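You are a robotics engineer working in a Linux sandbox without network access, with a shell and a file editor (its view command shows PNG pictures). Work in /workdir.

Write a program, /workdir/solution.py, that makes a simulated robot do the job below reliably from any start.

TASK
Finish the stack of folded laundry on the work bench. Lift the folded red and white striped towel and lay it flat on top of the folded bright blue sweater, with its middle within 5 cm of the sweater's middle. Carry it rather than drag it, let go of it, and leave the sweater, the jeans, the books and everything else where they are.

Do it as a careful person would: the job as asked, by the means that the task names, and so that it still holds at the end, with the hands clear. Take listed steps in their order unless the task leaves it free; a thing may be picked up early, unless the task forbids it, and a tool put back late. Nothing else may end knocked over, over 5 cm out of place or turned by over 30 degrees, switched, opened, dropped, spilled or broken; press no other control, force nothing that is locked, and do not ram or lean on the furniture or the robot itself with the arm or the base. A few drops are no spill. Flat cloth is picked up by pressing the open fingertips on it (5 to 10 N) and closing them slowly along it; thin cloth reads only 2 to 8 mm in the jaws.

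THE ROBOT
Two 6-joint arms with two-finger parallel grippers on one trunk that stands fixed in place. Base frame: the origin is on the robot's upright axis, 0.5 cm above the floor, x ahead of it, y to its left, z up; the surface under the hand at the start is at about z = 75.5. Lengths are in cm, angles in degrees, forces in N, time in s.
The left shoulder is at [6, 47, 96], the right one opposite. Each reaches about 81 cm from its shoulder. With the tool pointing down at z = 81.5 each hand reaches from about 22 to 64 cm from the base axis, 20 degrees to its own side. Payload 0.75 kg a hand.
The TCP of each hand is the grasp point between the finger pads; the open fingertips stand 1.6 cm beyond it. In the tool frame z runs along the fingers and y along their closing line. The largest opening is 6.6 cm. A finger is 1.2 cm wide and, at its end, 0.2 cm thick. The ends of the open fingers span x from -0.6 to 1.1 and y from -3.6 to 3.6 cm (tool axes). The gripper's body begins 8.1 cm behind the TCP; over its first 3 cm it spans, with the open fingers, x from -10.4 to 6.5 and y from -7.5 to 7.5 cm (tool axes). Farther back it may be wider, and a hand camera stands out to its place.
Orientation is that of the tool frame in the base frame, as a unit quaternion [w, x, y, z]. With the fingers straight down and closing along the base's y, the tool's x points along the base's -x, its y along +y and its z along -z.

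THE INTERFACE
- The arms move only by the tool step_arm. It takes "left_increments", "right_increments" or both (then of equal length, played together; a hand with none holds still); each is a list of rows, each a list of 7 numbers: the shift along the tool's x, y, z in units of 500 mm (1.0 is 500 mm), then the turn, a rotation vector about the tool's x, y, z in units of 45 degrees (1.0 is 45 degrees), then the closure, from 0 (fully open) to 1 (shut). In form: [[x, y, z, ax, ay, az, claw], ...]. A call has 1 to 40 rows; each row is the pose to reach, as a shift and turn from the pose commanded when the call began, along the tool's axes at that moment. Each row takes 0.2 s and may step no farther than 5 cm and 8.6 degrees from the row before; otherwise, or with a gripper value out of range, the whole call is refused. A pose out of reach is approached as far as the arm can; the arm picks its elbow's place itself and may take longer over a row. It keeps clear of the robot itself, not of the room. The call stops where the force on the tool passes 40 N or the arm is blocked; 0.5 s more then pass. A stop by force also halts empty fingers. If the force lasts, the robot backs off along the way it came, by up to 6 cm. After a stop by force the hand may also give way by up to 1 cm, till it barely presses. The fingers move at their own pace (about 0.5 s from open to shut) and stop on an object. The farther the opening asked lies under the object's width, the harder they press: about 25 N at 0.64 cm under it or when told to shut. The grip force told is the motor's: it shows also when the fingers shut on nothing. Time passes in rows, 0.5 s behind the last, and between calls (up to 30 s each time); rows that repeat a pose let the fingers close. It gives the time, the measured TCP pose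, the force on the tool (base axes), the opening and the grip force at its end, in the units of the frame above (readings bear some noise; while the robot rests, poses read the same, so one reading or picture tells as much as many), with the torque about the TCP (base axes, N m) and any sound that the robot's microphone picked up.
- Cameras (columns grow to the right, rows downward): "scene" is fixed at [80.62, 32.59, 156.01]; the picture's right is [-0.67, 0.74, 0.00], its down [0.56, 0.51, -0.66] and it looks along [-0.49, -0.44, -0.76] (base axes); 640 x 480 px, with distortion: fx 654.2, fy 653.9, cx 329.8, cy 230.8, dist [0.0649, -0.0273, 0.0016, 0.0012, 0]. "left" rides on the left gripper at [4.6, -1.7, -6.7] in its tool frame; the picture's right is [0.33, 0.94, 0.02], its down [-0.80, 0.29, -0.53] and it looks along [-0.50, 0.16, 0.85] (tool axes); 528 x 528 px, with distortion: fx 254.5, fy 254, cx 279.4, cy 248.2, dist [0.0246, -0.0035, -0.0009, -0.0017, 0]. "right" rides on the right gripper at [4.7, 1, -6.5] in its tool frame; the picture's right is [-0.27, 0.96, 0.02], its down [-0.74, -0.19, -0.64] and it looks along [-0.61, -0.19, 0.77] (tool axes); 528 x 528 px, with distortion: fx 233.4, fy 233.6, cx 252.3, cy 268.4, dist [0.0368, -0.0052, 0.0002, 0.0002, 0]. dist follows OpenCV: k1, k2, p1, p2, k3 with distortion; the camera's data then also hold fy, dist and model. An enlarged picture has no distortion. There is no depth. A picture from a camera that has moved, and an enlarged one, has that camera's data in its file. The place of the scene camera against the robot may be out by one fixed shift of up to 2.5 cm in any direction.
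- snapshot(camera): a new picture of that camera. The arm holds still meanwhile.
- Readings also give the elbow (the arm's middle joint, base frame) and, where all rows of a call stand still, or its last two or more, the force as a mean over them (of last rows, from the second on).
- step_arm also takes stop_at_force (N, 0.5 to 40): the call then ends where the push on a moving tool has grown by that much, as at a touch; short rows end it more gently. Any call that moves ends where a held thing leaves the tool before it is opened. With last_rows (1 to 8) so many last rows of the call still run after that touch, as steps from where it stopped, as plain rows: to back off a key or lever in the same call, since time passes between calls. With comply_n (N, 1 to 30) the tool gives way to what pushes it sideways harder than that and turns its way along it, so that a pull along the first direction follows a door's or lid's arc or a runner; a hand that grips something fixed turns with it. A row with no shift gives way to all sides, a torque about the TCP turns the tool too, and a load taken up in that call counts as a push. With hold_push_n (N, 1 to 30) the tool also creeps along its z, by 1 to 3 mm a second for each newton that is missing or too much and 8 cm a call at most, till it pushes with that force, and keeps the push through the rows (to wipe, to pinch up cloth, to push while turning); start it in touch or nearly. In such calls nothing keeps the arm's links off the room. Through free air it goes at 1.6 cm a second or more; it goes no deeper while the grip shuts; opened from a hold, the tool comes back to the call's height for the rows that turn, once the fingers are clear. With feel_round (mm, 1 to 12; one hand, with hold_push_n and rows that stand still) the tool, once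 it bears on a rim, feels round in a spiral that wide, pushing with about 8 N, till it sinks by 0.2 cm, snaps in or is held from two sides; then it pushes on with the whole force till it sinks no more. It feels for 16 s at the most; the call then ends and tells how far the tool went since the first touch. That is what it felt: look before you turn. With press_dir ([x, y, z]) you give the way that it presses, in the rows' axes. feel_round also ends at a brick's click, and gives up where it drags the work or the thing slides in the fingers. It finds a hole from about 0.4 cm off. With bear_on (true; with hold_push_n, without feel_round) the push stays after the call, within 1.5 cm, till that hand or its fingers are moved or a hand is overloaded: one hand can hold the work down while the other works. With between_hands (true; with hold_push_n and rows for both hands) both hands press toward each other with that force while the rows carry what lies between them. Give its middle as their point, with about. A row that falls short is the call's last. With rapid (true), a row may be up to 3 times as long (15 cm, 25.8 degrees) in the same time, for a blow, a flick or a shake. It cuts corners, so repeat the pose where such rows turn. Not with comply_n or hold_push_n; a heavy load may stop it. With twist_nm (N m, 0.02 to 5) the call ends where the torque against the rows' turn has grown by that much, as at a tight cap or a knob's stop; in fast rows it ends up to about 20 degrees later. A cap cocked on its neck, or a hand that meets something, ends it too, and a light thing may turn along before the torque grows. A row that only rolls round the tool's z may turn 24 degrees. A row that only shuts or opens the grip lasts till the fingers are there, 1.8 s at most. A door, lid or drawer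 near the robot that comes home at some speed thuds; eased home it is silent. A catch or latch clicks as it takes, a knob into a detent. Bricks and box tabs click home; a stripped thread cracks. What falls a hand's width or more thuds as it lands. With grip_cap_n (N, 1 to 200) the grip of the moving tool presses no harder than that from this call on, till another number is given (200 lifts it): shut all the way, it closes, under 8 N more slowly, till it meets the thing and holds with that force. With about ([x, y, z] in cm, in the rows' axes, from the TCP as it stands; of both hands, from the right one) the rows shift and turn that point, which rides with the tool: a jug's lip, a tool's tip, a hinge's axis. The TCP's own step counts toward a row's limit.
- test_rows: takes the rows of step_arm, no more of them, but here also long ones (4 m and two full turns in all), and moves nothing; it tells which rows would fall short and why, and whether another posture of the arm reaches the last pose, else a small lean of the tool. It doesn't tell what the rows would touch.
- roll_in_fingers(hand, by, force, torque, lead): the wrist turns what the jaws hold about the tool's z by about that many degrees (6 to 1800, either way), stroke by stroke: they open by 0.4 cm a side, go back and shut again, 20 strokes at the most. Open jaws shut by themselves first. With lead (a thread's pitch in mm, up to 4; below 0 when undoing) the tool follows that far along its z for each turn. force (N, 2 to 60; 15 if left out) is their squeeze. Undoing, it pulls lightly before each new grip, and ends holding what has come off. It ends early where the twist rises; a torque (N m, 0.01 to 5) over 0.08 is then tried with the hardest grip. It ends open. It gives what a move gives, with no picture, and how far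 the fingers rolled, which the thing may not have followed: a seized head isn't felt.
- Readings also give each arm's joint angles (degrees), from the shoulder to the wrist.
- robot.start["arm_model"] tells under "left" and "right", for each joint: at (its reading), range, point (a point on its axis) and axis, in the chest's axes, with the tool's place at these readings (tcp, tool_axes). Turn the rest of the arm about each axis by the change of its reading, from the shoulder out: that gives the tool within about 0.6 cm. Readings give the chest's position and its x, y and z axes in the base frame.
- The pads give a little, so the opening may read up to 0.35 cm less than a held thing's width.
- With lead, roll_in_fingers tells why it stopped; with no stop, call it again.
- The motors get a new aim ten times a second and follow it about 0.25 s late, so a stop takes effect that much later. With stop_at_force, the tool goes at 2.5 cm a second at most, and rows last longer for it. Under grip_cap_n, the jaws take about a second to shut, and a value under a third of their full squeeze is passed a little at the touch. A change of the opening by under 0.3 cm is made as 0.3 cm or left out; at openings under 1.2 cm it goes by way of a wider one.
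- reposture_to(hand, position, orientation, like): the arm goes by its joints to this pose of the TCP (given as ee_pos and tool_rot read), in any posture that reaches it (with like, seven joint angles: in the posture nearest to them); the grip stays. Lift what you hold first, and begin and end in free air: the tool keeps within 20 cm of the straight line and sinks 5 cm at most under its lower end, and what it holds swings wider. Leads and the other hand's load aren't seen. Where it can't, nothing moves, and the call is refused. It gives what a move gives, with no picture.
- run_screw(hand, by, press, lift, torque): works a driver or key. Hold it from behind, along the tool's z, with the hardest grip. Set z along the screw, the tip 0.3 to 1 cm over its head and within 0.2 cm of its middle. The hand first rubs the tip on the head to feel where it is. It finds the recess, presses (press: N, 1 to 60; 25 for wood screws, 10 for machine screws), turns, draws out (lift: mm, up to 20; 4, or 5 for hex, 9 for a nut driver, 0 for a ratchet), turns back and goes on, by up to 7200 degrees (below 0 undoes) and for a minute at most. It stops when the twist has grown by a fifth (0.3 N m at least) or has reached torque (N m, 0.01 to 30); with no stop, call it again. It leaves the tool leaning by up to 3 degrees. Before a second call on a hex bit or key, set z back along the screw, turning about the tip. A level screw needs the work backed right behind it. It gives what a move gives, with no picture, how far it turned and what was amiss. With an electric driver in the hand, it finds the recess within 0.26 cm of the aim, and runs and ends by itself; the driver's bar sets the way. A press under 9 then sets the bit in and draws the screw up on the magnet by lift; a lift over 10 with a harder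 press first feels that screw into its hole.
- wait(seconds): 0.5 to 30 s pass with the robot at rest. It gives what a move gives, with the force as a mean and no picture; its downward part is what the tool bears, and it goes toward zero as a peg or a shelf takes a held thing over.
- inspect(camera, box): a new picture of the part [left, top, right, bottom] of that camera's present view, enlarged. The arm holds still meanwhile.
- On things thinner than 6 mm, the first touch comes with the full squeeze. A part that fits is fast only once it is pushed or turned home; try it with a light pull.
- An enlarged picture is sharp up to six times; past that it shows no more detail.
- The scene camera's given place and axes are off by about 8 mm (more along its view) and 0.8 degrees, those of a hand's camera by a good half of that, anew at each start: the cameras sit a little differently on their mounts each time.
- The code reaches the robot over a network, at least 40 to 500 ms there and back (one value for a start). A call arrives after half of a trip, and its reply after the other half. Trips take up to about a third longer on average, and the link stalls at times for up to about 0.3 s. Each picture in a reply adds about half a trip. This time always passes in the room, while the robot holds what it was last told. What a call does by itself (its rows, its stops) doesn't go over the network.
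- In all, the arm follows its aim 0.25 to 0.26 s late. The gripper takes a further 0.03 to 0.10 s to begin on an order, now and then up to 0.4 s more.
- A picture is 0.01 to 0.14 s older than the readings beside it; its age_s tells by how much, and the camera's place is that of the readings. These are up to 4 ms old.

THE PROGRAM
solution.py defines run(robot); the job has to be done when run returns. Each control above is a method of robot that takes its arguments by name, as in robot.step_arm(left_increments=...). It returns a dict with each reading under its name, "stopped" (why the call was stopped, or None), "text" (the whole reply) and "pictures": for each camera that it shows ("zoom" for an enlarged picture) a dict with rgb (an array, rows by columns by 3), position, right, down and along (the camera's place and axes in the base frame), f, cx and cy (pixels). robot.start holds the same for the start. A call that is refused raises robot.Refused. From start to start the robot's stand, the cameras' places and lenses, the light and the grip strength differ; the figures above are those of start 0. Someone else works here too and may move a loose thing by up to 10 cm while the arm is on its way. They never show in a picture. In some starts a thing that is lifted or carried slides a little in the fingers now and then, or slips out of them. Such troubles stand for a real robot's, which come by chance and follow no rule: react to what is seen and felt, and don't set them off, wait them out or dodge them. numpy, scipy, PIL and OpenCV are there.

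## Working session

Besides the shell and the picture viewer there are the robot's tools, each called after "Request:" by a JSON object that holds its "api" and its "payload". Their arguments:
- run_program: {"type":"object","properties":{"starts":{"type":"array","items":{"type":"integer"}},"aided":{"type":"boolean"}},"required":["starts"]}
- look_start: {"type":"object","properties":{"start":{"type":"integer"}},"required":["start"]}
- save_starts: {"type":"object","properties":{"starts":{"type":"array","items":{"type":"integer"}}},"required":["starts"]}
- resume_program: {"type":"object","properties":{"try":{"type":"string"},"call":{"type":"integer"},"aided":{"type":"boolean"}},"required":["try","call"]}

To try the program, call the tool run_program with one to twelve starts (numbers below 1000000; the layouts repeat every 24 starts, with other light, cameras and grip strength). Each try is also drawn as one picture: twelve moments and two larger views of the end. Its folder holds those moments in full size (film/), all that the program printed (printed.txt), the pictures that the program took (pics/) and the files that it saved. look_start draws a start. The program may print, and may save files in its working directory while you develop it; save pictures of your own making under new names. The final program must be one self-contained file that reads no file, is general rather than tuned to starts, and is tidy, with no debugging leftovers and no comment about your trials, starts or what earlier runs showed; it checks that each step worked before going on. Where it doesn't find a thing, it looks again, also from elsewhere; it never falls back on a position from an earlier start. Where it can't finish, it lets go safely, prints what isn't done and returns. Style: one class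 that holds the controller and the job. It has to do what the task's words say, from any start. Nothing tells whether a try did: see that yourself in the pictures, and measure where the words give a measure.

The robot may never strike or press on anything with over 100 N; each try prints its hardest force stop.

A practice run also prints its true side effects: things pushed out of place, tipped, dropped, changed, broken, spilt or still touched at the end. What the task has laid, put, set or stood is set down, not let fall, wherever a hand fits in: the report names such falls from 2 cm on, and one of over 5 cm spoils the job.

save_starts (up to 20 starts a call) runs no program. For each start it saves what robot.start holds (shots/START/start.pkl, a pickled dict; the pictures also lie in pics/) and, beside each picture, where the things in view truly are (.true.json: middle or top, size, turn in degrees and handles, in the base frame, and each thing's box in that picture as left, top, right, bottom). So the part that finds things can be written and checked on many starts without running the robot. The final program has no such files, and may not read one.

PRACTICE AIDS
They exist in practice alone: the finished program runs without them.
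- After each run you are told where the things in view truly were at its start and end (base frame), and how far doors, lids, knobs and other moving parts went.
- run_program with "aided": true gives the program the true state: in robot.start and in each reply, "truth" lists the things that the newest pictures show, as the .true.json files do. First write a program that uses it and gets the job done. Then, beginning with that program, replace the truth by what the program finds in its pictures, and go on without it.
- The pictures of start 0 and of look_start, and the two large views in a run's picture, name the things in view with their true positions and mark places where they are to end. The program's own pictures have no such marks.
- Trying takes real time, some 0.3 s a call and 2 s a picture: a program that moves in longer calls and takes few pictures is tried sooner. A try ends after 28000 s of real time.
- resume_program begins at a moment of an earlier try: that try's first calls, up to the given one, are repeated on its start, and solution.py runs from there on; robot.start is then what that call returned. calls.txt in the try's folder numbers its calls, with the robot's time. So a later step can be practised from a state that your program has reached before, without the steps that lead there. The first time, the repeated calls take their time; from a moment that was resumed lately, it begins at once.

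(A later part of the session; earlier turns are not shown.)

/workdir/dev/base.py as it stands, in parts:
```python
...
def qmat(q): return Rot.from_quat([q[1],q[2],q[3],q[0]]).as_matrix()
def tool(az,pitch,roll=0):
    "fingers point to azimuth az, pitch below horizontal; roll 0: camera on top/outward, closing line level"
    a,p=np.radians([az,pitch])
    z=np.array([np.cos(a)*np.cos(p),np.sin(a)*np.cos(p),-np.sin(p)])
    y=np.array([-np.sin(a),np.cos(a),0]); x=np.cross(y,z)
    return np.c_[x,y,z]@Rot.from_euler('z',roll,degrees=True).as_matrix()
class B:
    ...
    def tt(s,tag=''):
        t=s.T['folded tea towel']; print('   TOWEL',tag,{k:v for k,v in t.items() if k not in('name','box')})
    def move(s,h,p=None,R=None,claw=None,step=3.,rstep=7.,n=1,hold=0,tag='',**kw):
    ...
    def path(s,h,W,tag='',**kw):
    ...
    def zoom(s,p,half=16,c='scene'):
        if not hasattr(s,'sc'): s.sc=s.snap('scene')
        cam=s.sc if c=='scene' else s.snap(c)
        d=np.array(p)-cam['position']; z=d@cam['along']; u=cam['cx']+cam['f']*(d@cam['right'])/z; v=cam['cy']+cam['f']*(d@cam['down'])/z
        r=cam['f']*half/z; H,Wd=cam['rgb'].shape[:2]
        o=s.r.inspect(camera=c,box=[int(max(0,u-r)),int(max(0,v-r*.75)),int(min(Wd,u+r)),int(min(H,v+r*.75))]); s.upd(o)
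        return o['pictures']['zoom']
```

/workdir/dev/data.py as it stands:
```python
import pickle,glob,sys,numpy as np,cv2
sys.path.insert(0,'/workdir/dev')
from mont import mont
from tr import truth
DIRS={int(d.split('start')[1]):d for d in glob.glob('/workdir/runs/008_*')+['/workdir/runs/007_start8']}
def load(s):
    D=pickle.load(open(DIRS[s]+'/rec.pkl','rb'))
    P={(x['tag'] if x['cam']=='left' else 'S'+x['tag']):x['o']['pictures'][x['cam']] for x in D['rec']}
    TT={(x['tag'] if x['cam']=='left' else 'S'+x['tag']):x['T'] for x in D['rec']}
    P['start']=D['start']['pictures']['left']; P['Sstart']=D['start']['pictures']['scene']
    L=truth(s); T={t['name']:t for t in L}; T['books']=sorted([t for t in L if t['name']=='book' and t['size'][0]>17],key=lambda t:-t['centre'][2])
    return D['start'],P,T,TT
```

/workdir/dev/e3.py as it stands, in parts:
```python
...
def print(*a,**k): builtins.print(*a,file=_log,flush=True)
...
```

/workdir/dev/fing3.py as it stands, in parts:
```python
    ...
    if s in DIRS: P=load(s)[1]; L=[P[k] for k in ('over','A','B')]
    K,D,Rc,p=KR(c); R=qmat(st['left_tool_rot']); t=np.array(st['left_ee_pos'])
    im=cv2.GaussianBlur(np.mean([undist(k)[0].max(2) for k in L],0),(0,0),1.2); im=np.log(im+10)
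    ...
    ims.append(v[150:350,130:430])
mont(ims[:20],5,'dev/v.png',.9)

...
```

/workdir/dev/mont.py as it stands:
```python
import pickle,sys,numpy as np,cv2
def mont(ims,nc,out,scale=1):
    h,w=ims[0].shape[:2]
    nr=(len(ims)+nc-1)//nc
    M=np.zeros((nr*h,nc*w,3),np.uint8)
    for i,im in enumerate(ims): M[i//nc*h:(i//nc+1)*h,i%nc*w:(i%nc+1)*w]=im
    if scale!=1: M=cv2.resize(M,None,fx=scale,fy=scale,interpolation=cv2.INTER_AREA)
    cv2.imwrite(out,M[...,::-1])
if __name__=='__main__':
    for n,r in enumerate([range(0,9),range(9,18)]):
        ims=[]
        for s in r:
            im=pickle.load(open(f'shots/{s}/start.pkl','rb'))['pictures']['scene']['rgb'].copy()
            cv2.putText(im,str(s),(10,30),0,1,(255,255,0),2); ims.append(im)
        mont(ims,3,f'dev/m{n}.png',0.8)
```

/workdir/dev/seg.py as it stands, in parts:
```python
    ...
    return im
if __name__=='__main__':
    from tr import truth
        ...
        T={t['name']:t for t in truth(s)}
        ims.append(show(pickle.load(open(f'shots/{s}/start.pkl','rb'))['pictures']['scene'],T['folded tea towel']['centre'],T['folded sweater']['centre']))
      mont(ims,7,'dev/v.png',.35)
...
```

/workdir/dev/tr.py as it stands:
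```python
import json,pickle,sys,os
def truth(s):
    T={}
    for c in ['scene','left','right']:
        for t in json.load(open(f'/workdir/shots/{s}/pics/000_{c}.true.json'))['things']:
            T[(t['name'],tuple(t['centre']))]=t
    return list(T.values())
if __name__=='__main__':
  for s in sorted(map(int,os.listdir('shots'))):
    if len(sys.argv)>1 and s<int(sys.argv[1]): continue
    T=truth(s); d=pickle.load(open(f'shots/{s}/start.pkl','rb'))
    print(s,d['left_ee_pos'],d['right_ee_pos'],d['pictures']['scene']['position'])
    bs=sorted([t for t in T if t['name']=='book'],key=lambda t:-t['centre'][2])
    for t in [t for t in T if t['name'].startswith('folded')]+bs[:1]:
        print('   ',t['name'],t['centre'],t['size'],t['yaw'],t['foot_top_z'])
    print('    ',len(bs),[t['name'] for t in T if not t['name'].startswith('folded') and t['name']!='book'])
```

```bash
cd /workdir; cat > dev/vis.py <<'E'
"""Carry the striped towel from its pile of books onto the blue sweater.

The towel overhangs the books, so the left hand takes it by that edge with the jaws one above
the other. Towel, books and sweater are modelled as level boxes, which are fitted to all
pictures together with the error of each camera pose; the same errors correct the hand's aim.
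Lengths are in cm. Angles are in degrees, except inside boxes and pose errors (radians).
"""
from itertools import product
from types import SimpleNamespace

import cv2
import numpy as np
from scipy.linalg import block_diag
from scipy.ndimage import map_coordinates
from scipy.spatial.transform import Rotation

UP = np.array([0.0, 0.0, 1.0])

# Outline of the open fingers as the hand's camera sees it (tool frame).
FINGERS = (np.array([[-0.95, 3.3, -2], [-0.2, 3.3, 1.6], [0.8, 3.3, 1.6], [1.55, 3.7, -1]]),
           np.array([[0.8, -3.3, 1.6], [-0.18, -3.3, 1.6], [-0.47, -3.3, -2]]))
UPPER_FINGER_BACK = np.array([1.7, -4.6, -1])

# A box is [x, y, top, yaw, length, width, height].
TOP, YAW, HEIGHT = 2, 3, 6
SIZE = slice(4, 7)
NAMES = ("towel", "books", "sweater")
USUAL_SIZE = {"towel": (15.8, 15.8, 0.8), "books": (18.2, 12.8, 12.0), "sweater": (35.0, 28.0, 3.0)}
SIZE_SPREAD = {"towel": (1.0, 1.0, 0.1), "books": (0.3, 0.2, 0.2), "sweater": (1.0, 1.0, 0.2)}
USUAL_TOP = {"towel": 13.2, "books": 12.0, "sweater": 8.0}  # above the bench
OUTLINE_NOISE = {"towel": 0.3, "books": 0.1, "sweater": 0.8}
ROUGH_BENCH = 76.0
EDGE_DIRECTIONS = 18


def heading(azimuth):
    return np.array([np.cos(np.radians(azimuth)), np.sin(np.radians(azimuth)), 0.0])


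def azimuth_of(vector):
    return np.degrees(np.arctan2(vector[1], vector[0]))


def unit(vectors):
    return vectors / np.maximum(np.linalg.norm(vectors, axis=-1, keepdims=True), 1e-9)


def turn(rotation_vector):
    return Rotation.from_rotvec(rotation_vector).as_matrix()


def box_points(box, places):
    """Points of a box from places in its own units: x, y in -0.5..0.5 and z in -1..0."""
    return box[:3] + (places * box[SIZE]) @ turn(box[YAW] * UP).T


def visible_edges(name, box, eye):
    """Places on a box, and directions there: the outline of cloth, edges and seams of books."""
    corners = np.array([[0.5, -0.5, 0], [0.5, 0.5, 0], [-0.5, 0.5, 0], [-0.5, -0.5, 0]])
    local_eye = (eye - box[:3]) @ turn(box[YAW] * UP) / box[SIZE]
    sides = [(corners[i], corners[(i + 1) % 4]) for i in range(4)]
    facing = [local_eye @ (a + b) > 0.5 for a, b in sides]
    edges = []
    for i, (a, b) in enumerate(sides):
        if name == "books":
            levels = np.linspace(0, 1, 5) if facing[i] else [0]
            if facing[i] or facing[i - 1]:
                edges.append((a, a - UP))
        else:
            levels = [1 if facing[i] else 0]
        edges += [(a - level * UP, b - level * UP) for level in levels]
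    shares = np.linspace(0.06, 0.94, 12)[:, None]
    return (np.concatenate([a + shares * (b - a) for a, b in edges]),
            np.repeat([b - a for a, b in edges], len(shares), axis=0))


# ---------------------------------------------------------------- pictures

def disc(radius):
    return cv2.getStructuringElement(cv2.MORPH_ELLIPSE, (2 * max(1, round(radius)) + 1,) * 2)


def morph(image, operation, radius):
    if image.dtype == bool:
        return cv2.morphologyEx(image.astype(np.uint8), operation, disc(radius)) > 0
    return cv2.morphologyEx(image, operation, disc(radius))


def largest_blob(mask):
    count, labels, stats, _ = cv2.connectedComponentsWithStats(mask.astype(np.uint8))
    return labels == 1 + np.argmax(stats[1:, cv2.CC_STAT_AREA]) if count > 1 else mask


def sample(image, pixels, outside=0.0):
    return map_coordinates(image, [pixels[..., 1], pixels[..., 0]], float, order=1, cval=outside)


def make_view(picture):
    """An undistorted picture in log colours, with its camera."""
    height, width = picture["rgb"].shape[:2]
    lens = np.array([[picture["f"], 0, picture["cx"]],
                     [0, picture.get("fy", picture["f"]), picture["cy"]], [0, 0, 1.0]])
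    distortion = np.array(picture.get("dist", np.zeros(5)), float)
    u, v = cv2.initUndistortRectifyMap(lens, distortion, None, lens, (width, height), cv2.CV_32FC1)
    rgb = cv2.remap(picture["rgb"].astype(np.float32), u, v, cv2.INTER_LINEAR,
                    borderMode=cv2.BORDER_REPLICATE)
    axes = Rotation.from_matrix([picture["right"], picture["down"], picture["along"]]).as_matrix()
    eye = np.array(picture["position"], float)
    return SimpleNamespace(colours=np.log(cv2.GaussianBlur(rgb, (0, 0), 0.7) + 8), lens=lens,
                           axes=axes, eye=eye, pivot=eye, tool=None, error=np.zeros(6), cues={},
                           hidden=(u < 3) | (v < 3) | (u > width - 4) | (v > height - 4))


def camera_of(view):
    """Projection matrix and place of a view's camera, with its pose error made good."""
    rotation = turn(view.error[3:])
    return (view.lens @ view.axes @ rotation.T,
            view.pivot + view.error[:3] + rotation @ (view.eye - view.pivot))


def project(matrix, eye, points):
    rays = (points - eye) @ matrix.T
    return rays[..., :2] / np.maximum(rays[..., 2:], 0.1)


def normals_of(tangents):
    return unit(tangents[..., ::-1] * [1, -1])


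def find_camera_shift(views):
    """How far the hand's camera sits from its given place (tool axes), from the fingers' outline."""
    view = views[0]
    matrix, eye = view.lens @ view.axes @ view.tool, (view.eye - view.pivot) @ view.tool
    brightness = cv2.GaussianBlur(np.mean([v.colours.max(2) for v in views], 0), (0, 0), 1)
    segments = np.concatenate([np.stack([f[:-1], f[1:]], 1) for f in FINGERS])
    grid = np.array(list(product(range(-11, 12), repeat=3))) * [1, 1, 2] @ view.axes @ view.tool
    shift = np.zeros(3)
    for step in (0.1, 0.015):
        shifts = shift + step * grid
        ends = project(matrix, (eye + shifts)[:, None, None], segments)
        tangents = ends[:, :, 1:] - ends[:, :, :1]
        pixels = ends[:, :, :1] + np.linspace(0.15, 0.85, 6)[:, None] * tangents
        outward = 1.5 * normals_of(tangents)
        contrast = sample(brightness, pixels + outward) - sample(brightness, pixels - outward)
        scores = np.tanh(3 * contrast).mean((1, 2)) - 0.03 * (shifts ** 2).sum(1)
        shift = shifts[np.argmax(scores)]
    return shift, scores.max()


def hide_fingers(view):
    cover = np.zeros(view.hidden.shape, np.uint8)
    for finger in (FINGERS[0], np.vstack([UPPER_FINGER_BACK, FINGERS[1]])):
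        outline = project(view.lens @ view.axes, view.eye, view.pivot + finger @ view.tool.T)
        outline[[0, -1]] += 900 * unit(outline[[0, -1]] - outline[[1, -2]])
        cv2.fillPoly(cover, [outline.round().astype(np.int32)], 1)
    view.hidden = view.hidden | morph(cover > 0, cv2.MORPH_DILATE, 4)


def towel_mask(colours, scale):
    """The red and white striped patch in a top view of `scale` pixels to the cm."""
    red, green, blue = cv2.split(colours)
    redness = red - green
    reds = morph(redness, cv2.MORPH_CLOSE, 1.1 * scale)
    whites = morph(redness, cv2.MORPH_OPEN, 1.8 * scale)
    contrast = morph(green, cv2.MORPH_CLOSE, 1.8 * scale) - morph(green, cv2.MORPH_OPEN, 1.1 * scale)
    striped = (reds - whites > 0.45) & (whites < 0.35) & (contrast > 0.45)
    core = largest_blob(morph(striped, cv2.MORPH_OPEN, 2.2 * scale))
    if core.sum() < 30 * scale ** 2:
        return None
    stripes = core & (redness >= np.median(redness[core]))
    alike = ((redness > 0.68 * np.median(redness[stripes]))
             & (abs(green - blue - np.median((green - blue)[stripes])) < 0.28)
             & (red > np.median(red[stripes]) - 1.2))
    mask = morph(alike & morph(core, cv2.MORPH_DILATE, 5 * scale) | core, cv2.MORPH_CLOSE, 1.1 * scale)
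    return largest_blob(morph(mask, cv2.MORPH_OPEN, 0.8 * scale))


def sweater_mask(colours, scale):
    """The large bright blue patch in a top view of `scale` pixels to the cm."""
    red, green, blue = cv2.split(cv2.GaussianBlur(colours, (0, 0), 0.2 * scale))
    blueness = blue - red
    core = largest_blob(morph((blueness > 0.33) & (blue - green > 0.08), cv2.MORPH_OPEN, 1.5 * scale))
    if core.sum() < 200 * scale ** 2:
        return None
    return largest_blob(morph(blueness > 0.5 * np.median(blueness[core]), cv2.MORPH_OPEN, 1.5 * scale))


def find_cloth(view, name, centre, reach, scale=5):
    """Look for the towel or the sweater on the level of `centre`, up to `reach` around it.

    Returns its rough box and its mask in the picture, or None.
    """
    matrix, eye = camera_of(view)
    corner = centre - [reach, reach, 0]
    warp = matrix @ np.column_stack([[1 / scale, 0, 0], [0, 1 / scale, 0], corner - eye])
    size = (round(2 * reach * scale),) * 2
    flags = cv2.INTER_LINEAR | cv2.WARP_INVERSE_MAP
    colours = cv2.warpPerspective(view.colours, warp, size, flags=flags)
    rows, columns = np.indices(size)
    colours[warp[2, 0] * columns + warp[2, 1] * rows + warp[2, 2] < 1] = 0
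    mask = (towel_mask if name == "towel" else sweater_mask)(colours, scale)
    if mask is None:
        return None
    middle, sides, angle = cv2.minAreaRect(cv2.findNonZero(mask.astype(np.uint8)))
    yaw = np.radians(angle if sides[0] >= sides[1] else angle + 90)
    box = np.r_[corner + np.r_[middle, 0] / scale, yaw, USUAL_SIZE[name]]
    mask_in_picture = cv2.warpPerspective(mask.astype(np.float32), warp, view.hidden.shape[::-1])
    share = mask.sum() / scale ** 2 / (box[4] * box[5])
    return SimpleNamespace(box=box, mask=cv2.GaussianBlur(mask_in_picture, (0, 0), 1), share=share)


def edge_maps(view):
    """For each direction of the normal, how clearly a straight edge passes each pixel (0..1)."""
    y, x = np.mgrid[-9:10, -9:10]
    red, green, blue = cv2.split(view.colours)
    channels = cv2.merge([(red + green + blue) / 3, 0.7 * (red - blue)])
    rows, columns = np.indices(view.hidden.shape, np.float32)
    responses, crests = [], []
    for angle in np.arange(EDGE_DIRECTIONS) * np.pi / EDGE_DIRECTIONS:
        cos, sin = np.float32([np.cos(angle), np.sin(angle)])
        across, along = cos * x + sin * y, cos * y - sin * x
        kernel = across * np.exp(-across ** 2 / 2 - along ** 2 / 32)
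        response = np.linalg.norm(cv2.filter2D(channels, -1, 2 * kernel / abs(kernel).sum()), axis=2)
        beside = [cv2.remap(response, columns + s * cos, rows + s * sin, cv2.INTER_LINEAR) for s in (-1, 1)]
        responses.append(response)
        crests.append(response >= np.maximum(*beside))
    responses = np.array(responses)
    covered = view.hidden | morph(view.cues["towel"] > 0.5, cv2.MORPH_DILATE, 3)
    keep = np.array(crests) & (responses > 0.85 * responses.max(0)) & ~covered
    return keep * responses ** 2 / (responses ** 2 + 0.04 ** 2)


def edge_strength(maps, pixels, normals):
    direction = np.arctan2(normals[..., 1], normals[..., 0]) * EDGE_DIRECTIONS / np.pi
    columns = np.clip(pixels[..., 0].round(), 0, maps.shape[2] - 1).astype(int)
    rows = np.clip(pixels[..., 1].round(), 0, maps.shape[1] - 1).astype(int)
    return maps[direction.round().astype(int) % EDGE_DIRECTIONS, rows, columns]


# ---------------------------------------------------------------- fitting

def trace(view, name, box):
    """Places on a box's visible edges, with their pixels and the edges' normals there."""
    matrix, eye = camera_of(view)
    places, directions = visible_edges(name, box, eye)
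    pixels = project(matrix, eye, box_points(box, places))
    ahead = project(matrix, eye, box_points(box, places + 0.01 * directions))
    return places, pixels, normals_of(pixels - ahead)


def match_edges(view, name, box, span):
    """Pair places on a box with lines in the picture that lie up to about `span` cm beside them."""
    places, pixels, normals = trace(view, name, box)
    distances = np.linalg.norm(box_points(box, places) - camera_of(view)[1], axis=1)
    spans = np.maximum(span * view.lens[0, 0] / distances, 2)[:, None]
    offsets = np.arange(-2 * spans.max(), 2 * spans.max(), 0.7)
    probes = pixels[:, None] + offsets[:, None] * normals[:, None]
    cue = view.cues[name]
    if name == "books":
        strength = edge_strength(cue, probes, normals[:, None])
    else:
        strength = 1.5 * (sample(cue, probes - normals[:, None]) - sample(cue, probes + normals[:, None]))
    strength = strength * (1 - sample(view.hidden, probes, 1.0)) * np.exp(-0.5 * (offsets / spans) ** 2)
    found = probes[np.arange(len(probes)), strength.argmax(1)]
    lines = np.column_stack([normals, -(normals * found).sum(1)])
    weights = strength.max(1) * (1 - sample(view.hidden, pixels, 1.0))
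    good = weights > 0.12
    return places[good], lines[good], weights[good]


def error_covariance(a, b):
    """Covariance of the pose errors of two views, axis by axis: like poses err alike."""
    if a.tool is None or b.tool is None:
        return np.repeat([1.5, 0.01], 3) ** 2 * (a is b)
    apart = np.linalg.norm(a.pivot - b.pivot) / 60 + np.linalg.norm(a.tool - b.tool) / 2
    return np.repeat([0.8, 0.04], 3) ** 2 * (np.exp(-apart) + 0.03 * (a is b))


def prior(views, boxes, anchors):
    """Normal equations of what is known beforehand: usual sizes and heights, small pose errors."""
    state = np.concatenate([boxes[name] for name in NAMES])
    rows = list(np.eye(len(state)))
    values = np.concatenate([np.r_[anchors[name][:4], USUAL_SIZE[name]] for name in NAMES]).tolist()
    spreads = np.concatenate([np.r_[10, 10, 3, 1, SIZE_SPREAD[name]] for name in NAMES]).tolist()
    towel, books, sweater = np.reshape(rows, (len(NAMES), 7, -1))
    rows += [towel[TOP] - books[TOP], sweater[TOP] - books[TOP] + books[HEIGHT], towel[4] - towel[5]]
    values += [USUAL_TOP["towel"] - USUAL_TOP["books"], USUAL_TOP["sweater"], 0]
    spreads += [0.12, 0.4, 0.6]
    rows, values = np.divide(rows, np.c_[spreads]), np.divide(values, spreads)
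    stiffness = np.linalg.inv(np.block([[np.diag(error_covariance(a, b)) for b in views] for a in views]))
    errors = np.concatenate([view.error for view in views])
    return block_diag(rows.T @ rows, stiffness), np.r_[rows.T @ (values - rows @ state), -stiffness @ errors]


def fit(views, boxes, names, spans):
    """Adjust the boxes and the views' pose errors to the pictures, in place.

    Returns how much edge was matched for each thing in each view.
    """
    anchors = {name: box.copy() for name, box in boxes.items()}
    for span in spans:
        matches = [(i, name, *match_edges(view, name, boxes[name], span + 2 * OUTLINE_NOISE[name]))
                   for i, view in enumerate(views) for name in names if name in view.cues]
        for _ in range(3):
            normal, pull = prior(views, boxes, anchors)
            for i, name, places, lines, weights in matches:
                view, box, noise = views[i], boxes[name], OUTLINE_NOISE[name]
                matrix, eye = camera_of(view)
                planes, points = unit(lines @ matrix), box_points(box, places)
                misses = (planes * (points - eye)).sum(1)
                jacobian = np.column_stack([
                    planes, np.cross(points - box[:3], planes) @ UP, planes @ turn(box[YAW] * UP) * places,
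                    -planes, np.cross(planes, points - view.pivot - view.error[:3])])
                weights = weights / (6 * noise ** 2) / (1 + (misses / (noise + span / 2)) ** 2)
                index = np.r_[7 * NAMES.index(name) + np.arange(7), 7 * len(NAMES) + 6 * i + np.arange(6)]
                normal[np.ix_(index, index)] += jacobian.T * weights @ jacobian
                pull[index] -= jacobian.T @ (weights * misses)
            box_steps, view_steps = np.split(np.linalg.solve(normal, pull), [7 * len(NAMES)])
            for name, step in zip(NAMES, box_steps.reshape(-1, 7)):
                boxes[name] = boxes[name] + step
            for view, step in zip(views, view_steps.reshape(-1, 6)):
                view.error = view.error + step
    return {(i, name): weights.sum() for i, name, _, _, weights in matches}


def guess_books(views, towel, count=8):
    """The likeliest places of the pile of books under the towel, by a search over the edges."""
    shifts = np.array([(x, y, 0) for x, y in product(np.arange(-6, 6.1, 0.5), repeat=2)])
    top = towel[TOP] - USUAL_TOP["towel"] + USUAL_TOP["books"]
    piles = [np.r_[towel[:2], top, yaw, USUAL_SIZE["books"]] for yaw in np.radians(np.arange(0, 180, 3))]
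    scores = np.zeros((len(piles), len(shifts)))
    for view in views:
        if "books" in view.cues:
            maps = np.array([cv2.GaussianBlur(morph(m, cv2.MORPH_DILATE, 2), (0, 0), 2) for m in view.cues["books"]])
            for pile, row in zip(piles, scores):
                places, _, normals = trace(view, "books", pile)
                pixels = project(*camera_of(view), box_points(pile, places) + shifts[:, None])
                row += (edge_strength(maps, pixels, normals) - 0.15).sum(1)
    guesses = []
    for i, j in zip(*np.unravel_index(np.argsort(-scores, axis=None), scores.shape)):
        guess = piles[i] + np.r_[shifts[j], np.zeros(4)]
        if all(np.linalg.norm((guess - g)[:2]) + 9 * abs(np.sin((guess - g)[YAW])) > 1.6 for g in guesses):
            guesses.append(guess)
        if len(guesses) == count:
            break
    return guesses


def best_fit(views, boxes, starts, spans):
    """Fit from several starts (boxes, pose errors) and keep the one that explains most."""
    results = []
    for trial, errors in starts:
        for view, error in zip(views, errors):
            view.error = error
        matched = fit(views, trial, NAMES, spans)
        errors = np.array([view.error for view in views])
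        strain = -prior(views, trial, trial)[1][7 * len(NAMES):] @ errors.ravel()
        results.append((sum(matched.values()) - strain / 2, trial, errors, matched))
    _, trial, errors, matched = max(results, key=lambda result: result[0])
    boxes.update(trial)
    for view, error in zip(views, errors):
        view.error = error
    return matched


def expected_error(views, pose):
    """The pose error to expect at a hand pose, from those found in the views."""
    among = np.array([[error_covariance(a, b) for b in views] for a in views])
    toward = np.array([error_covariance(pose, view) for view in views])
    errors = np.array([view.error for view in views])
    return np.array([toward[:, k] @ np.linalg.solve(among[..., k], errors[:, k]) for k in range(6)])
E
cat > dev/t1.py <<'E'
import sys; sys.path.insert(0,'/workdir/dev')
from data import *
from base import qmat
from vis import *
import time
def show(v,boxes,rot=True):
    im=np.clip(np.exp(v.colours)-8,0,255).astype(np.uint8).copy(); im[v.hidden]=im[v.hidden]//2+[0,40,0]
    for n in v.cues:
        if n!='books': cv2.drawContours(im,cv2.findContours((v.cues[n]>.5).astype(np.uint8),0,1)[0],-1,(255,255,0),1)
        for q in trace(v,n,boxes[n])[1].reshape(-1,12,2): cv2.polylines(im,[np.clip(q*16,-1e6,1e6).astype(np.int32)],False,(0,255,255) if n=='books' else (0,255,0),1,cv2.LINE_AA,4)
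    return cv2.rotate(im,cv2.ROTATE_90_CLOCKWISE) if rot else im
def offline(s,tags=('over','A','B','pre1','pre2')):
    st,P,T,TT=load(s)
    v0=make_view(P['start']); R0=qmat(st['left_tool_rot']); t0=np.array(st['left_ee_pos']); A=v0.axes@R0; e0=(v0.eye-t0)@R0
    v0.tool=R0; v0.pivot=t0; shift,sc=find_camera_shift([v0])
    sv=make_view(P['Sstart']); boxes={}
    for n in('towel','sweater'):
        f=find_cloth(sv,n,np.array([40,25,ROUGH_BENCH+USUAL_TOP[n]]),80,4); boxes[n]=f.box; sv.cues[n]=f.mask
    boxes['books']=np.r_[boxes['towel'][:2],ROUGH_BENCH+12,0,USUAL_SIZE['books']]
    views=[sv]; m=None
    for tag in tags:
        v=make_view(P[tag]); v.tool=v.axes.T@A; v.pivot=v.eye-v.tool@e0; v.eye=v.eye+v.tool@shift; hide_fingers(v); v.error=expected_error(views,v)
        for n in ('towel','sweater') if tag=='over' else ('towel',):
            f=find_cloth(v,n,boxes[n][:3],32)
            if f: v.cues[n]=f.mask
            else: print('missing',s,tag,n)
            if f and n=='sweater': boxes[n]=f.box
        if tag!='over' and 'towel' in v.cues: v.cues['books']=edge_maps(v)
        views.append(v)
        if tag in('over','A','B'): fit(views,boxes,('towel','sweater'),(3,2,1,.5))
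        if tag=='B':
            E=[x.error for x in views]
            m=best_fit(views,boxes,[({**boxes,'books':g},E) for g in guess_books(views,boxes['towel'])],(.4,.3,.2,.1,0))
        if tag[:3] in('pre','in'):
            m=fit(views,boxes,NAMES,(.5,.3,.2,.1,0))
    return views,boxes,T,m
if __name__=='__main__':
  ims=[]
  for s in sorted(DIRS):
    t=time.time(); views,boxes,T,m=offline(s)
    b,tw,sw=boxes['books'],boxes['towel'],boxes['sweater']; B=T['books'][0]; W=T['folded tea towel']; S=T['folded sweater']
    dy=(np.degrees(b[3])-B['yaw']+90)%180-90; Rb=turn(np.radians(dy)*UP)
    print(s,'book',b[:3]-B['centre']-[0,0,1.5],round(dy,1),b[4:],'towel',((tw-b)[:3]@Rb-np.subtract(W['centre'],B['centre']))[:2],round((np.degrees(tw[3])-dy-W['yaw']+45)%90-45,1),np.sort(tw[4:6])-np.sort(W['size'][:2]),'sw',((sw-b)[:3]@Rb-np.subtract(S['centre'],B['centre']))[:2],round(sw[2]-b[2],1),sw[4:6],[int(v) for k,v in m.items() if k[1]=='books'],round(time.time()-t,1))
    ims+=[show(v,boxes)[130:480,150:] for v in views[2:]]
  mont(ims[:28],4,'dev/v.png',.9); mont(ims[28:],4,'dev/v2.png',.9)
E
python dev/t1.py
```

```text
0 book [ 0.17  0.82 -0.16] 1.0 [18.34 12.7  12.17] towel [-0.56  0.31] -0.5 [-1.29 -1.33] sw [0.48 0.89] -4.3 [35.  27.1] [60, 120, 113, 84] 4.0
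1 book [0.67 0.63 0.46] 2.4 [18.25 12.77 12.03] towel [ 0.1  -0.01] -1.5 [-0.47 -0.85] sw [0.96 0.63] -4.2 [34.6  27.01] [83, 67, 98, 98] 4.0
2 book [0.68 0.2  0.49] 2.1 [18.38 12.76 12.  ] towel [-0.24  0.5 ] -1.1 [-1.27 -1.54] sw [-6.21 -1.12] -4.0 [35.   27.97] [62, 121, 55, 43] 4.0
3 book [ 0.06 -0.55 -0.38] 0.0 [18.38 12.81 12.02] towel [-0.31  0.46] 0.4 [-0.9  -1.17] sw [-0.59 -0.09] -4.1 [34.53 27.48] [61, 67, 41, 34] 4.0
4 book [ 0.09 -0.03 -0.68] 0.1 [18.42 12.78 12.02] towel [-0.08  0.12] -0.7 [-0.51 -0.89] sw [0.26 0.11] -4.2 [34.5  27.22] [67, 64, 69, 64] 3.9
5 book [-0.07  0.27 -0.41] -0.3 [18.35 12.74 12.03] towel [-0.39  0.1 ] 0.1 [-0.82 -1.41] sw [-0.02  0.97] -4.2 [35.   27.34] [56, 105, 73, 60] 4.1
6 book [-0.52  0.02 -0.77] -1.5 [18.18 12.78 12.06] towel [-1.51  0.04] 0.1 [-1.07 -1.28] sw [-1.02 -0.33] -4.1 [34.77 27.35] [61, 56, 35, 33] 4.1
missing 7 B towel
7 book [ 0.74  0.46 -0.  ] 1.3 [18.32 12.82 11.99] towel [-0.17  0.08] -0.3 [-0.63 -0.82] sw [-0.41  0.48] -4.1 [34.63 26.94] [100, 52, 36] 3.0
8 book [-0.55  0.79 -0.44] -1.5 [18.1  12.83 12.05] towel [-0.49  0.45] 0.5 [-1.17 -1.72] sw [-0.94  0.04] -4.1 [34.99 27.45] [62, 72, 48, 27] 3.9
9 book [-0.05  0.13 -0.05] -0.2 [18.37 12.83 12.04] towel [-0.23  0.19] 0.2 [-0.51 -0.96] sw [-0.25 -0.04] -4.1 [34.54 27.38] [92, 65, 70, 58] 4.0
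11 book [0.46 0.93 0.89] -0.6 [18.29 12.79 11.94] towel [-0.83  0.19] -1.1 [-1.59 -1.83] sw [0.06 1.8 ] -4.0 [35.   27.95] [34, 68, 68, 52] 3.9Traceback (most recent call last):
  File "/workdir/dev/t1.py", line 41, in <module>
    b,tw,sw=boxes['books'],boxes['towel'],boxes['sweater']; B=T['books'][0]; W=T['folded tea towel']; S=T['folded sweater']
                                                              ~~~~~~~~~~^^^
IndexError: list index out of range
```

```bash
cd /workdir; python - <<'E'
s=open('dev/data.py').read()
s=s.replace("    return D['start']","    if not T['books']:\n        b=dict(TT['B']['book']); b['centre']=[*b['centre'][:2],T['folded tea towel']['foot_top_z'][0]-1.5]; T['books']=[b]\n    return D['start']")
open('dev/data.py','w').write(s)
E
python dev/t1.py | tail -2
```

```text
12 book [0.58 1.22 0.03] 2.5 [18.38 12.8  12.01] towel [-0.37  0.09] -1.7 [-0.92 -1.25] sw [0.45 0.42] -4.1 [34.71 26.94] [80, 70, 102, 104] 3.9
23 book [ 0.63  0.13 -0.27] 0.4 [18.18 12.8  11.97] towel [-0.28 -0.02] -1.5 [-1.02 -1.26] sw [0.09 0.72] -4.1 [34.84 27.05] [101, 77, 79, 58] 4.0
```

View /workdir/dev/v.png

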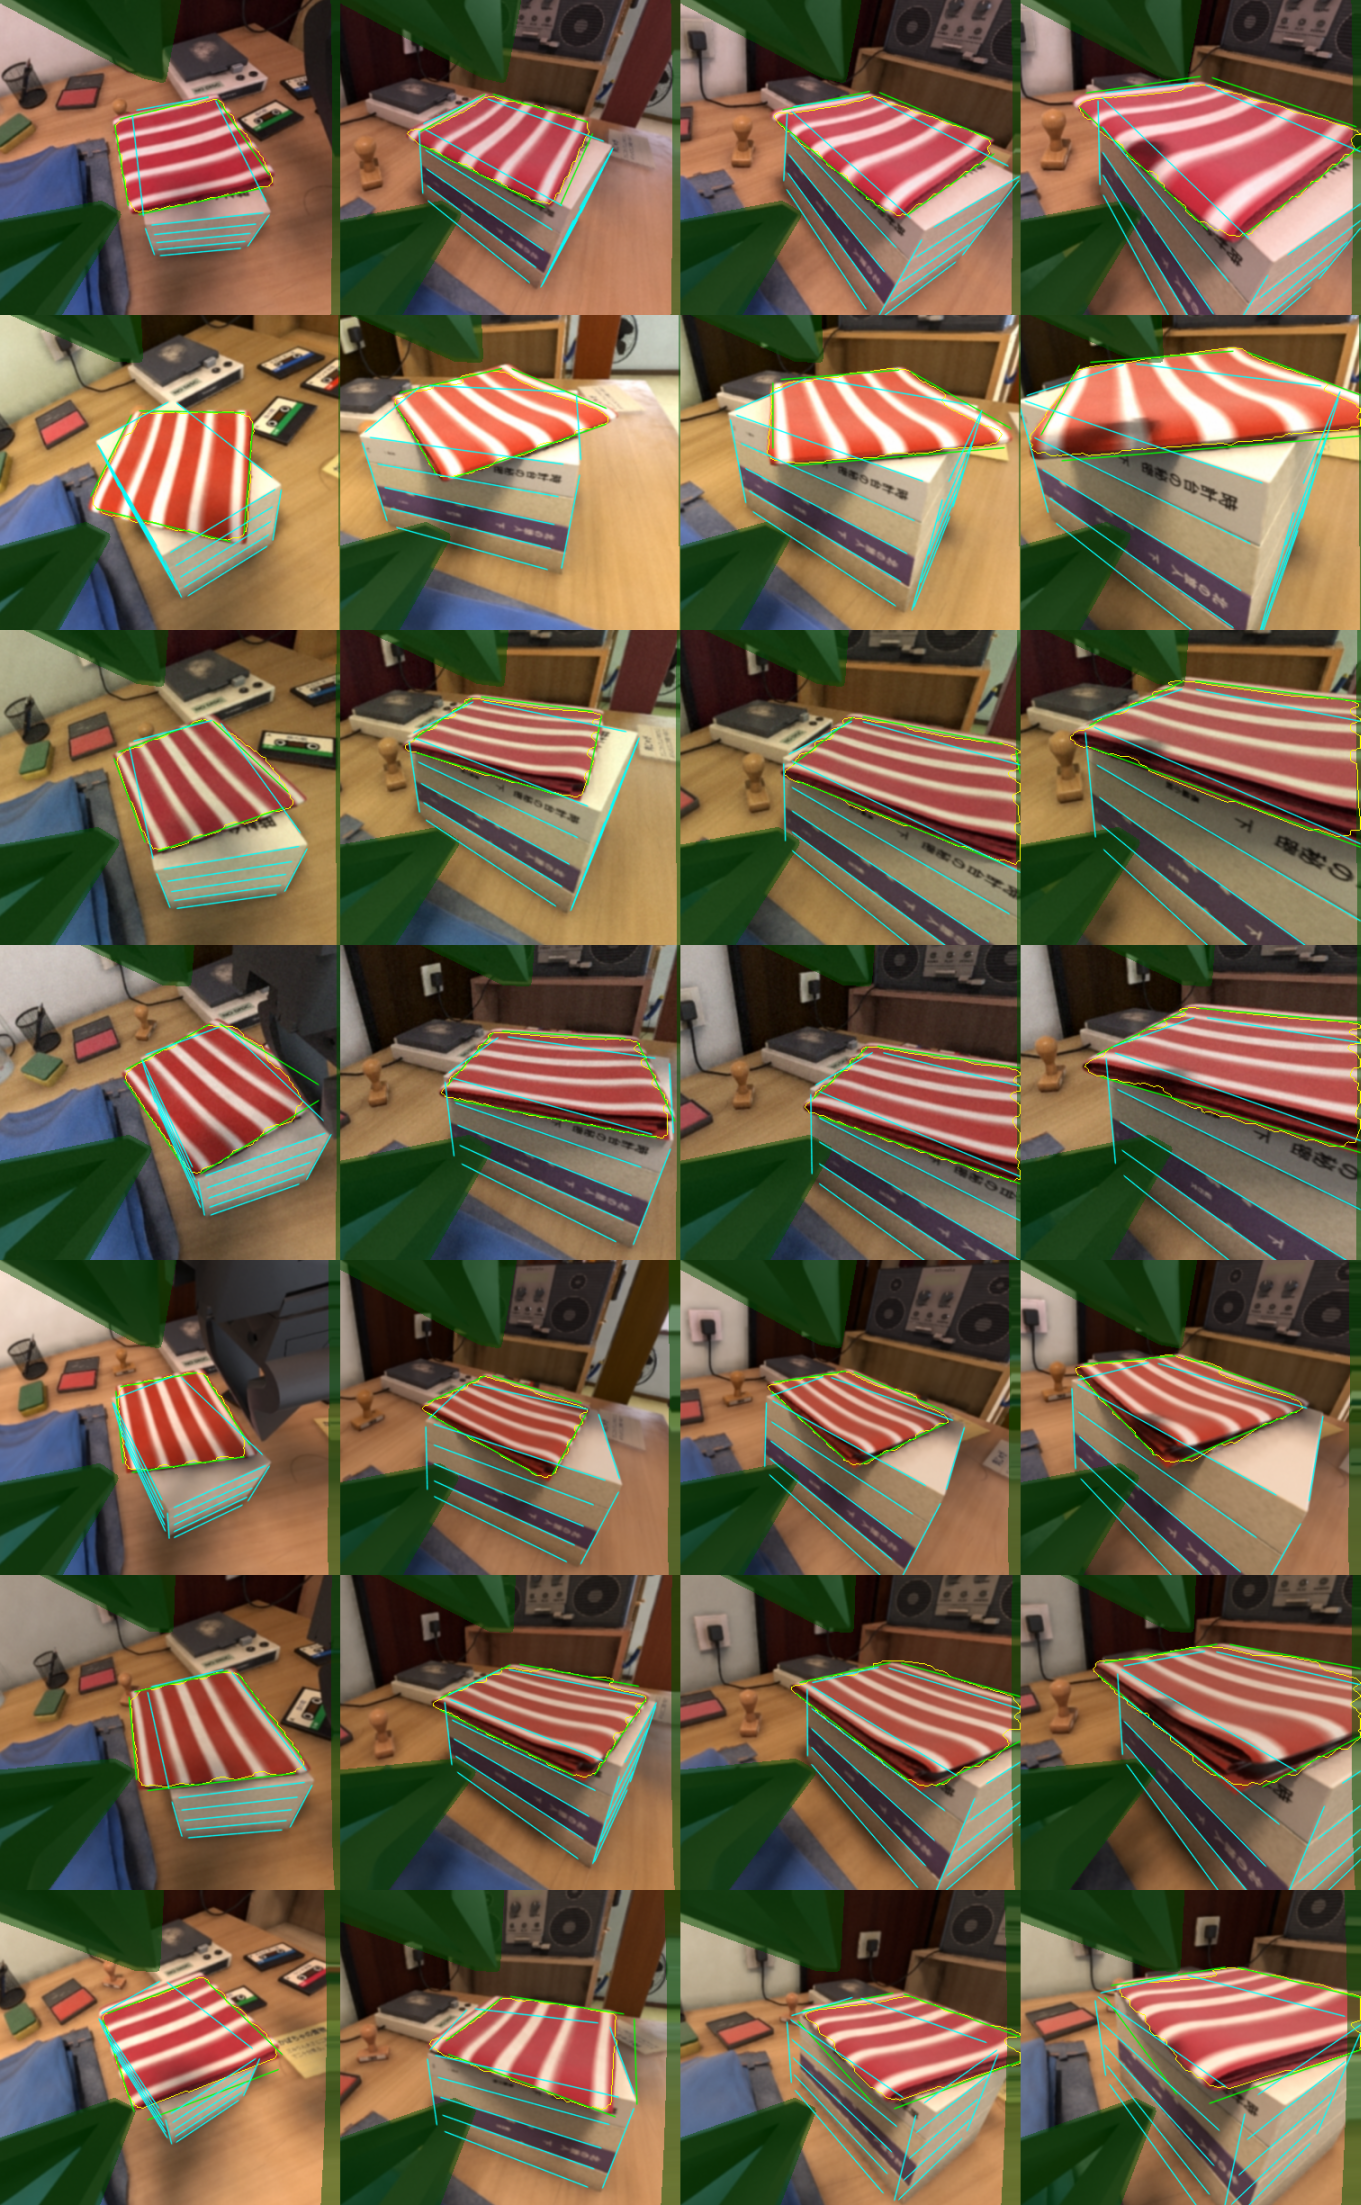

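```bash
cd /workdir; python - <<'E'
import sys; sys.path.insert(0,'dev')
from t1 import *
ims=[]
for s in (6,2,7):
    st,P,T,TT=load(s)
    print([(k,TT[k]['folded tea towel']['centre']) for k in ('over','A','B','pre1','pre2')],T['folded tea towel']['centre'],T['folded tea towel']['size'],T['books'][0]['centre'])
    views,boxes,T,m=offline(s)
    for v in views: print(v.error[:3],np.degrees(v.error[3:]))
    ims+=[cv2.resize(show(views[0],boxes,False),(528,528)),show(views[1],boxes),show(views[3],boxes)]
mont(ims,3,'dev/v.png',.85)
E
```

```text
[('over', [50.9, 8.1, 88.9]), ('A', [50.9, 8.1, 88.9]), ('B', [50.9, 8.1, 88.9]), ('pre1', [50.9, 8.1, 88.9]), ('pre2', [50.9, 8.1, 88.9])] [50.9, 8.1, 88.9] [17.1, 17.7, 1.7] [51.2, 9.1, 86.6]
[-1.21 -0.83 -0.47] [-0.1   0.06  0.08]
[-0.19 -0.26  0.24] [-3.52  1.87 -0.15]
[-0.21  0.31 -0.51] [-1.74  3.21  0.63]
[0.69 0.66 0.64] [-2.16  0.6   2.5 ]
[ 0.51  0.11 -0.23] [-0.75  0.43  1.35]
[ 0.58 -0.06 -0.32] [-0.53  1.02  1.45]
[('over', [50.9, -7.0, 88.2]), ('A', [50.9, -7.0, 88.2]), ('B', [50.9, -7.0, 88.2]), ('pre1', [50.9, -7.0, 88.2]), ('pre2', [50.9, -7.0, 88.2])] [50.9, -7.0, 88.2] [15.3, 15.8, 1.6] [50.2, -7.2, 85.9]
[-0.48 -0.17  0.36] [ 0.16 -0.05  0.1 ]
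[ 0.2   0.3  -0.11] [ 2.99 -0.41  0.92]
[ 0.45 -0.07  0.11] [ 2.58 -1.7   0.76]
[-0.14 -0.16 -0.08] [ 2.69  0.34 -1.47]
[-0.31 -0.13 -0.19] [ 2.8   0.51 -1.28]
[-0.3  -0.11 -0.16] [ 2.51  0.42 -1.22]
[('over', [54.7, -22.9, 89.6]), ('A', [54.7, -22.9, 89.6]), ('B', [54.7, -22.9, 89.6]), ('pre1', [54.7, -22.9, 89.6]), ('pre2', [54.7, -22.9, 89.6])] [54.7, -22.9, 89.6] [14.9, 15.5, 1.6] [53.9, -23.3, 87.3]
missing 7 B towel
[0.01 1.42 0.2 ] [0.3  0.03 0.05]
[0.02 0.22 0.03] [ 3.05 -1.83  0.96]
[-0.12 -0.43  0.11] [ 2.86 -2.58  0.29]
[ 0.06 -0.48 -0.17] [ 1.58 -2.27 -0.97]
[ 0.14 -0.75 -0.29] [ 1.87 -3.04 -1.57]
[-0.   -0.59 -0.2 ] [ 1.4  -2.72 -1.7 ]
```

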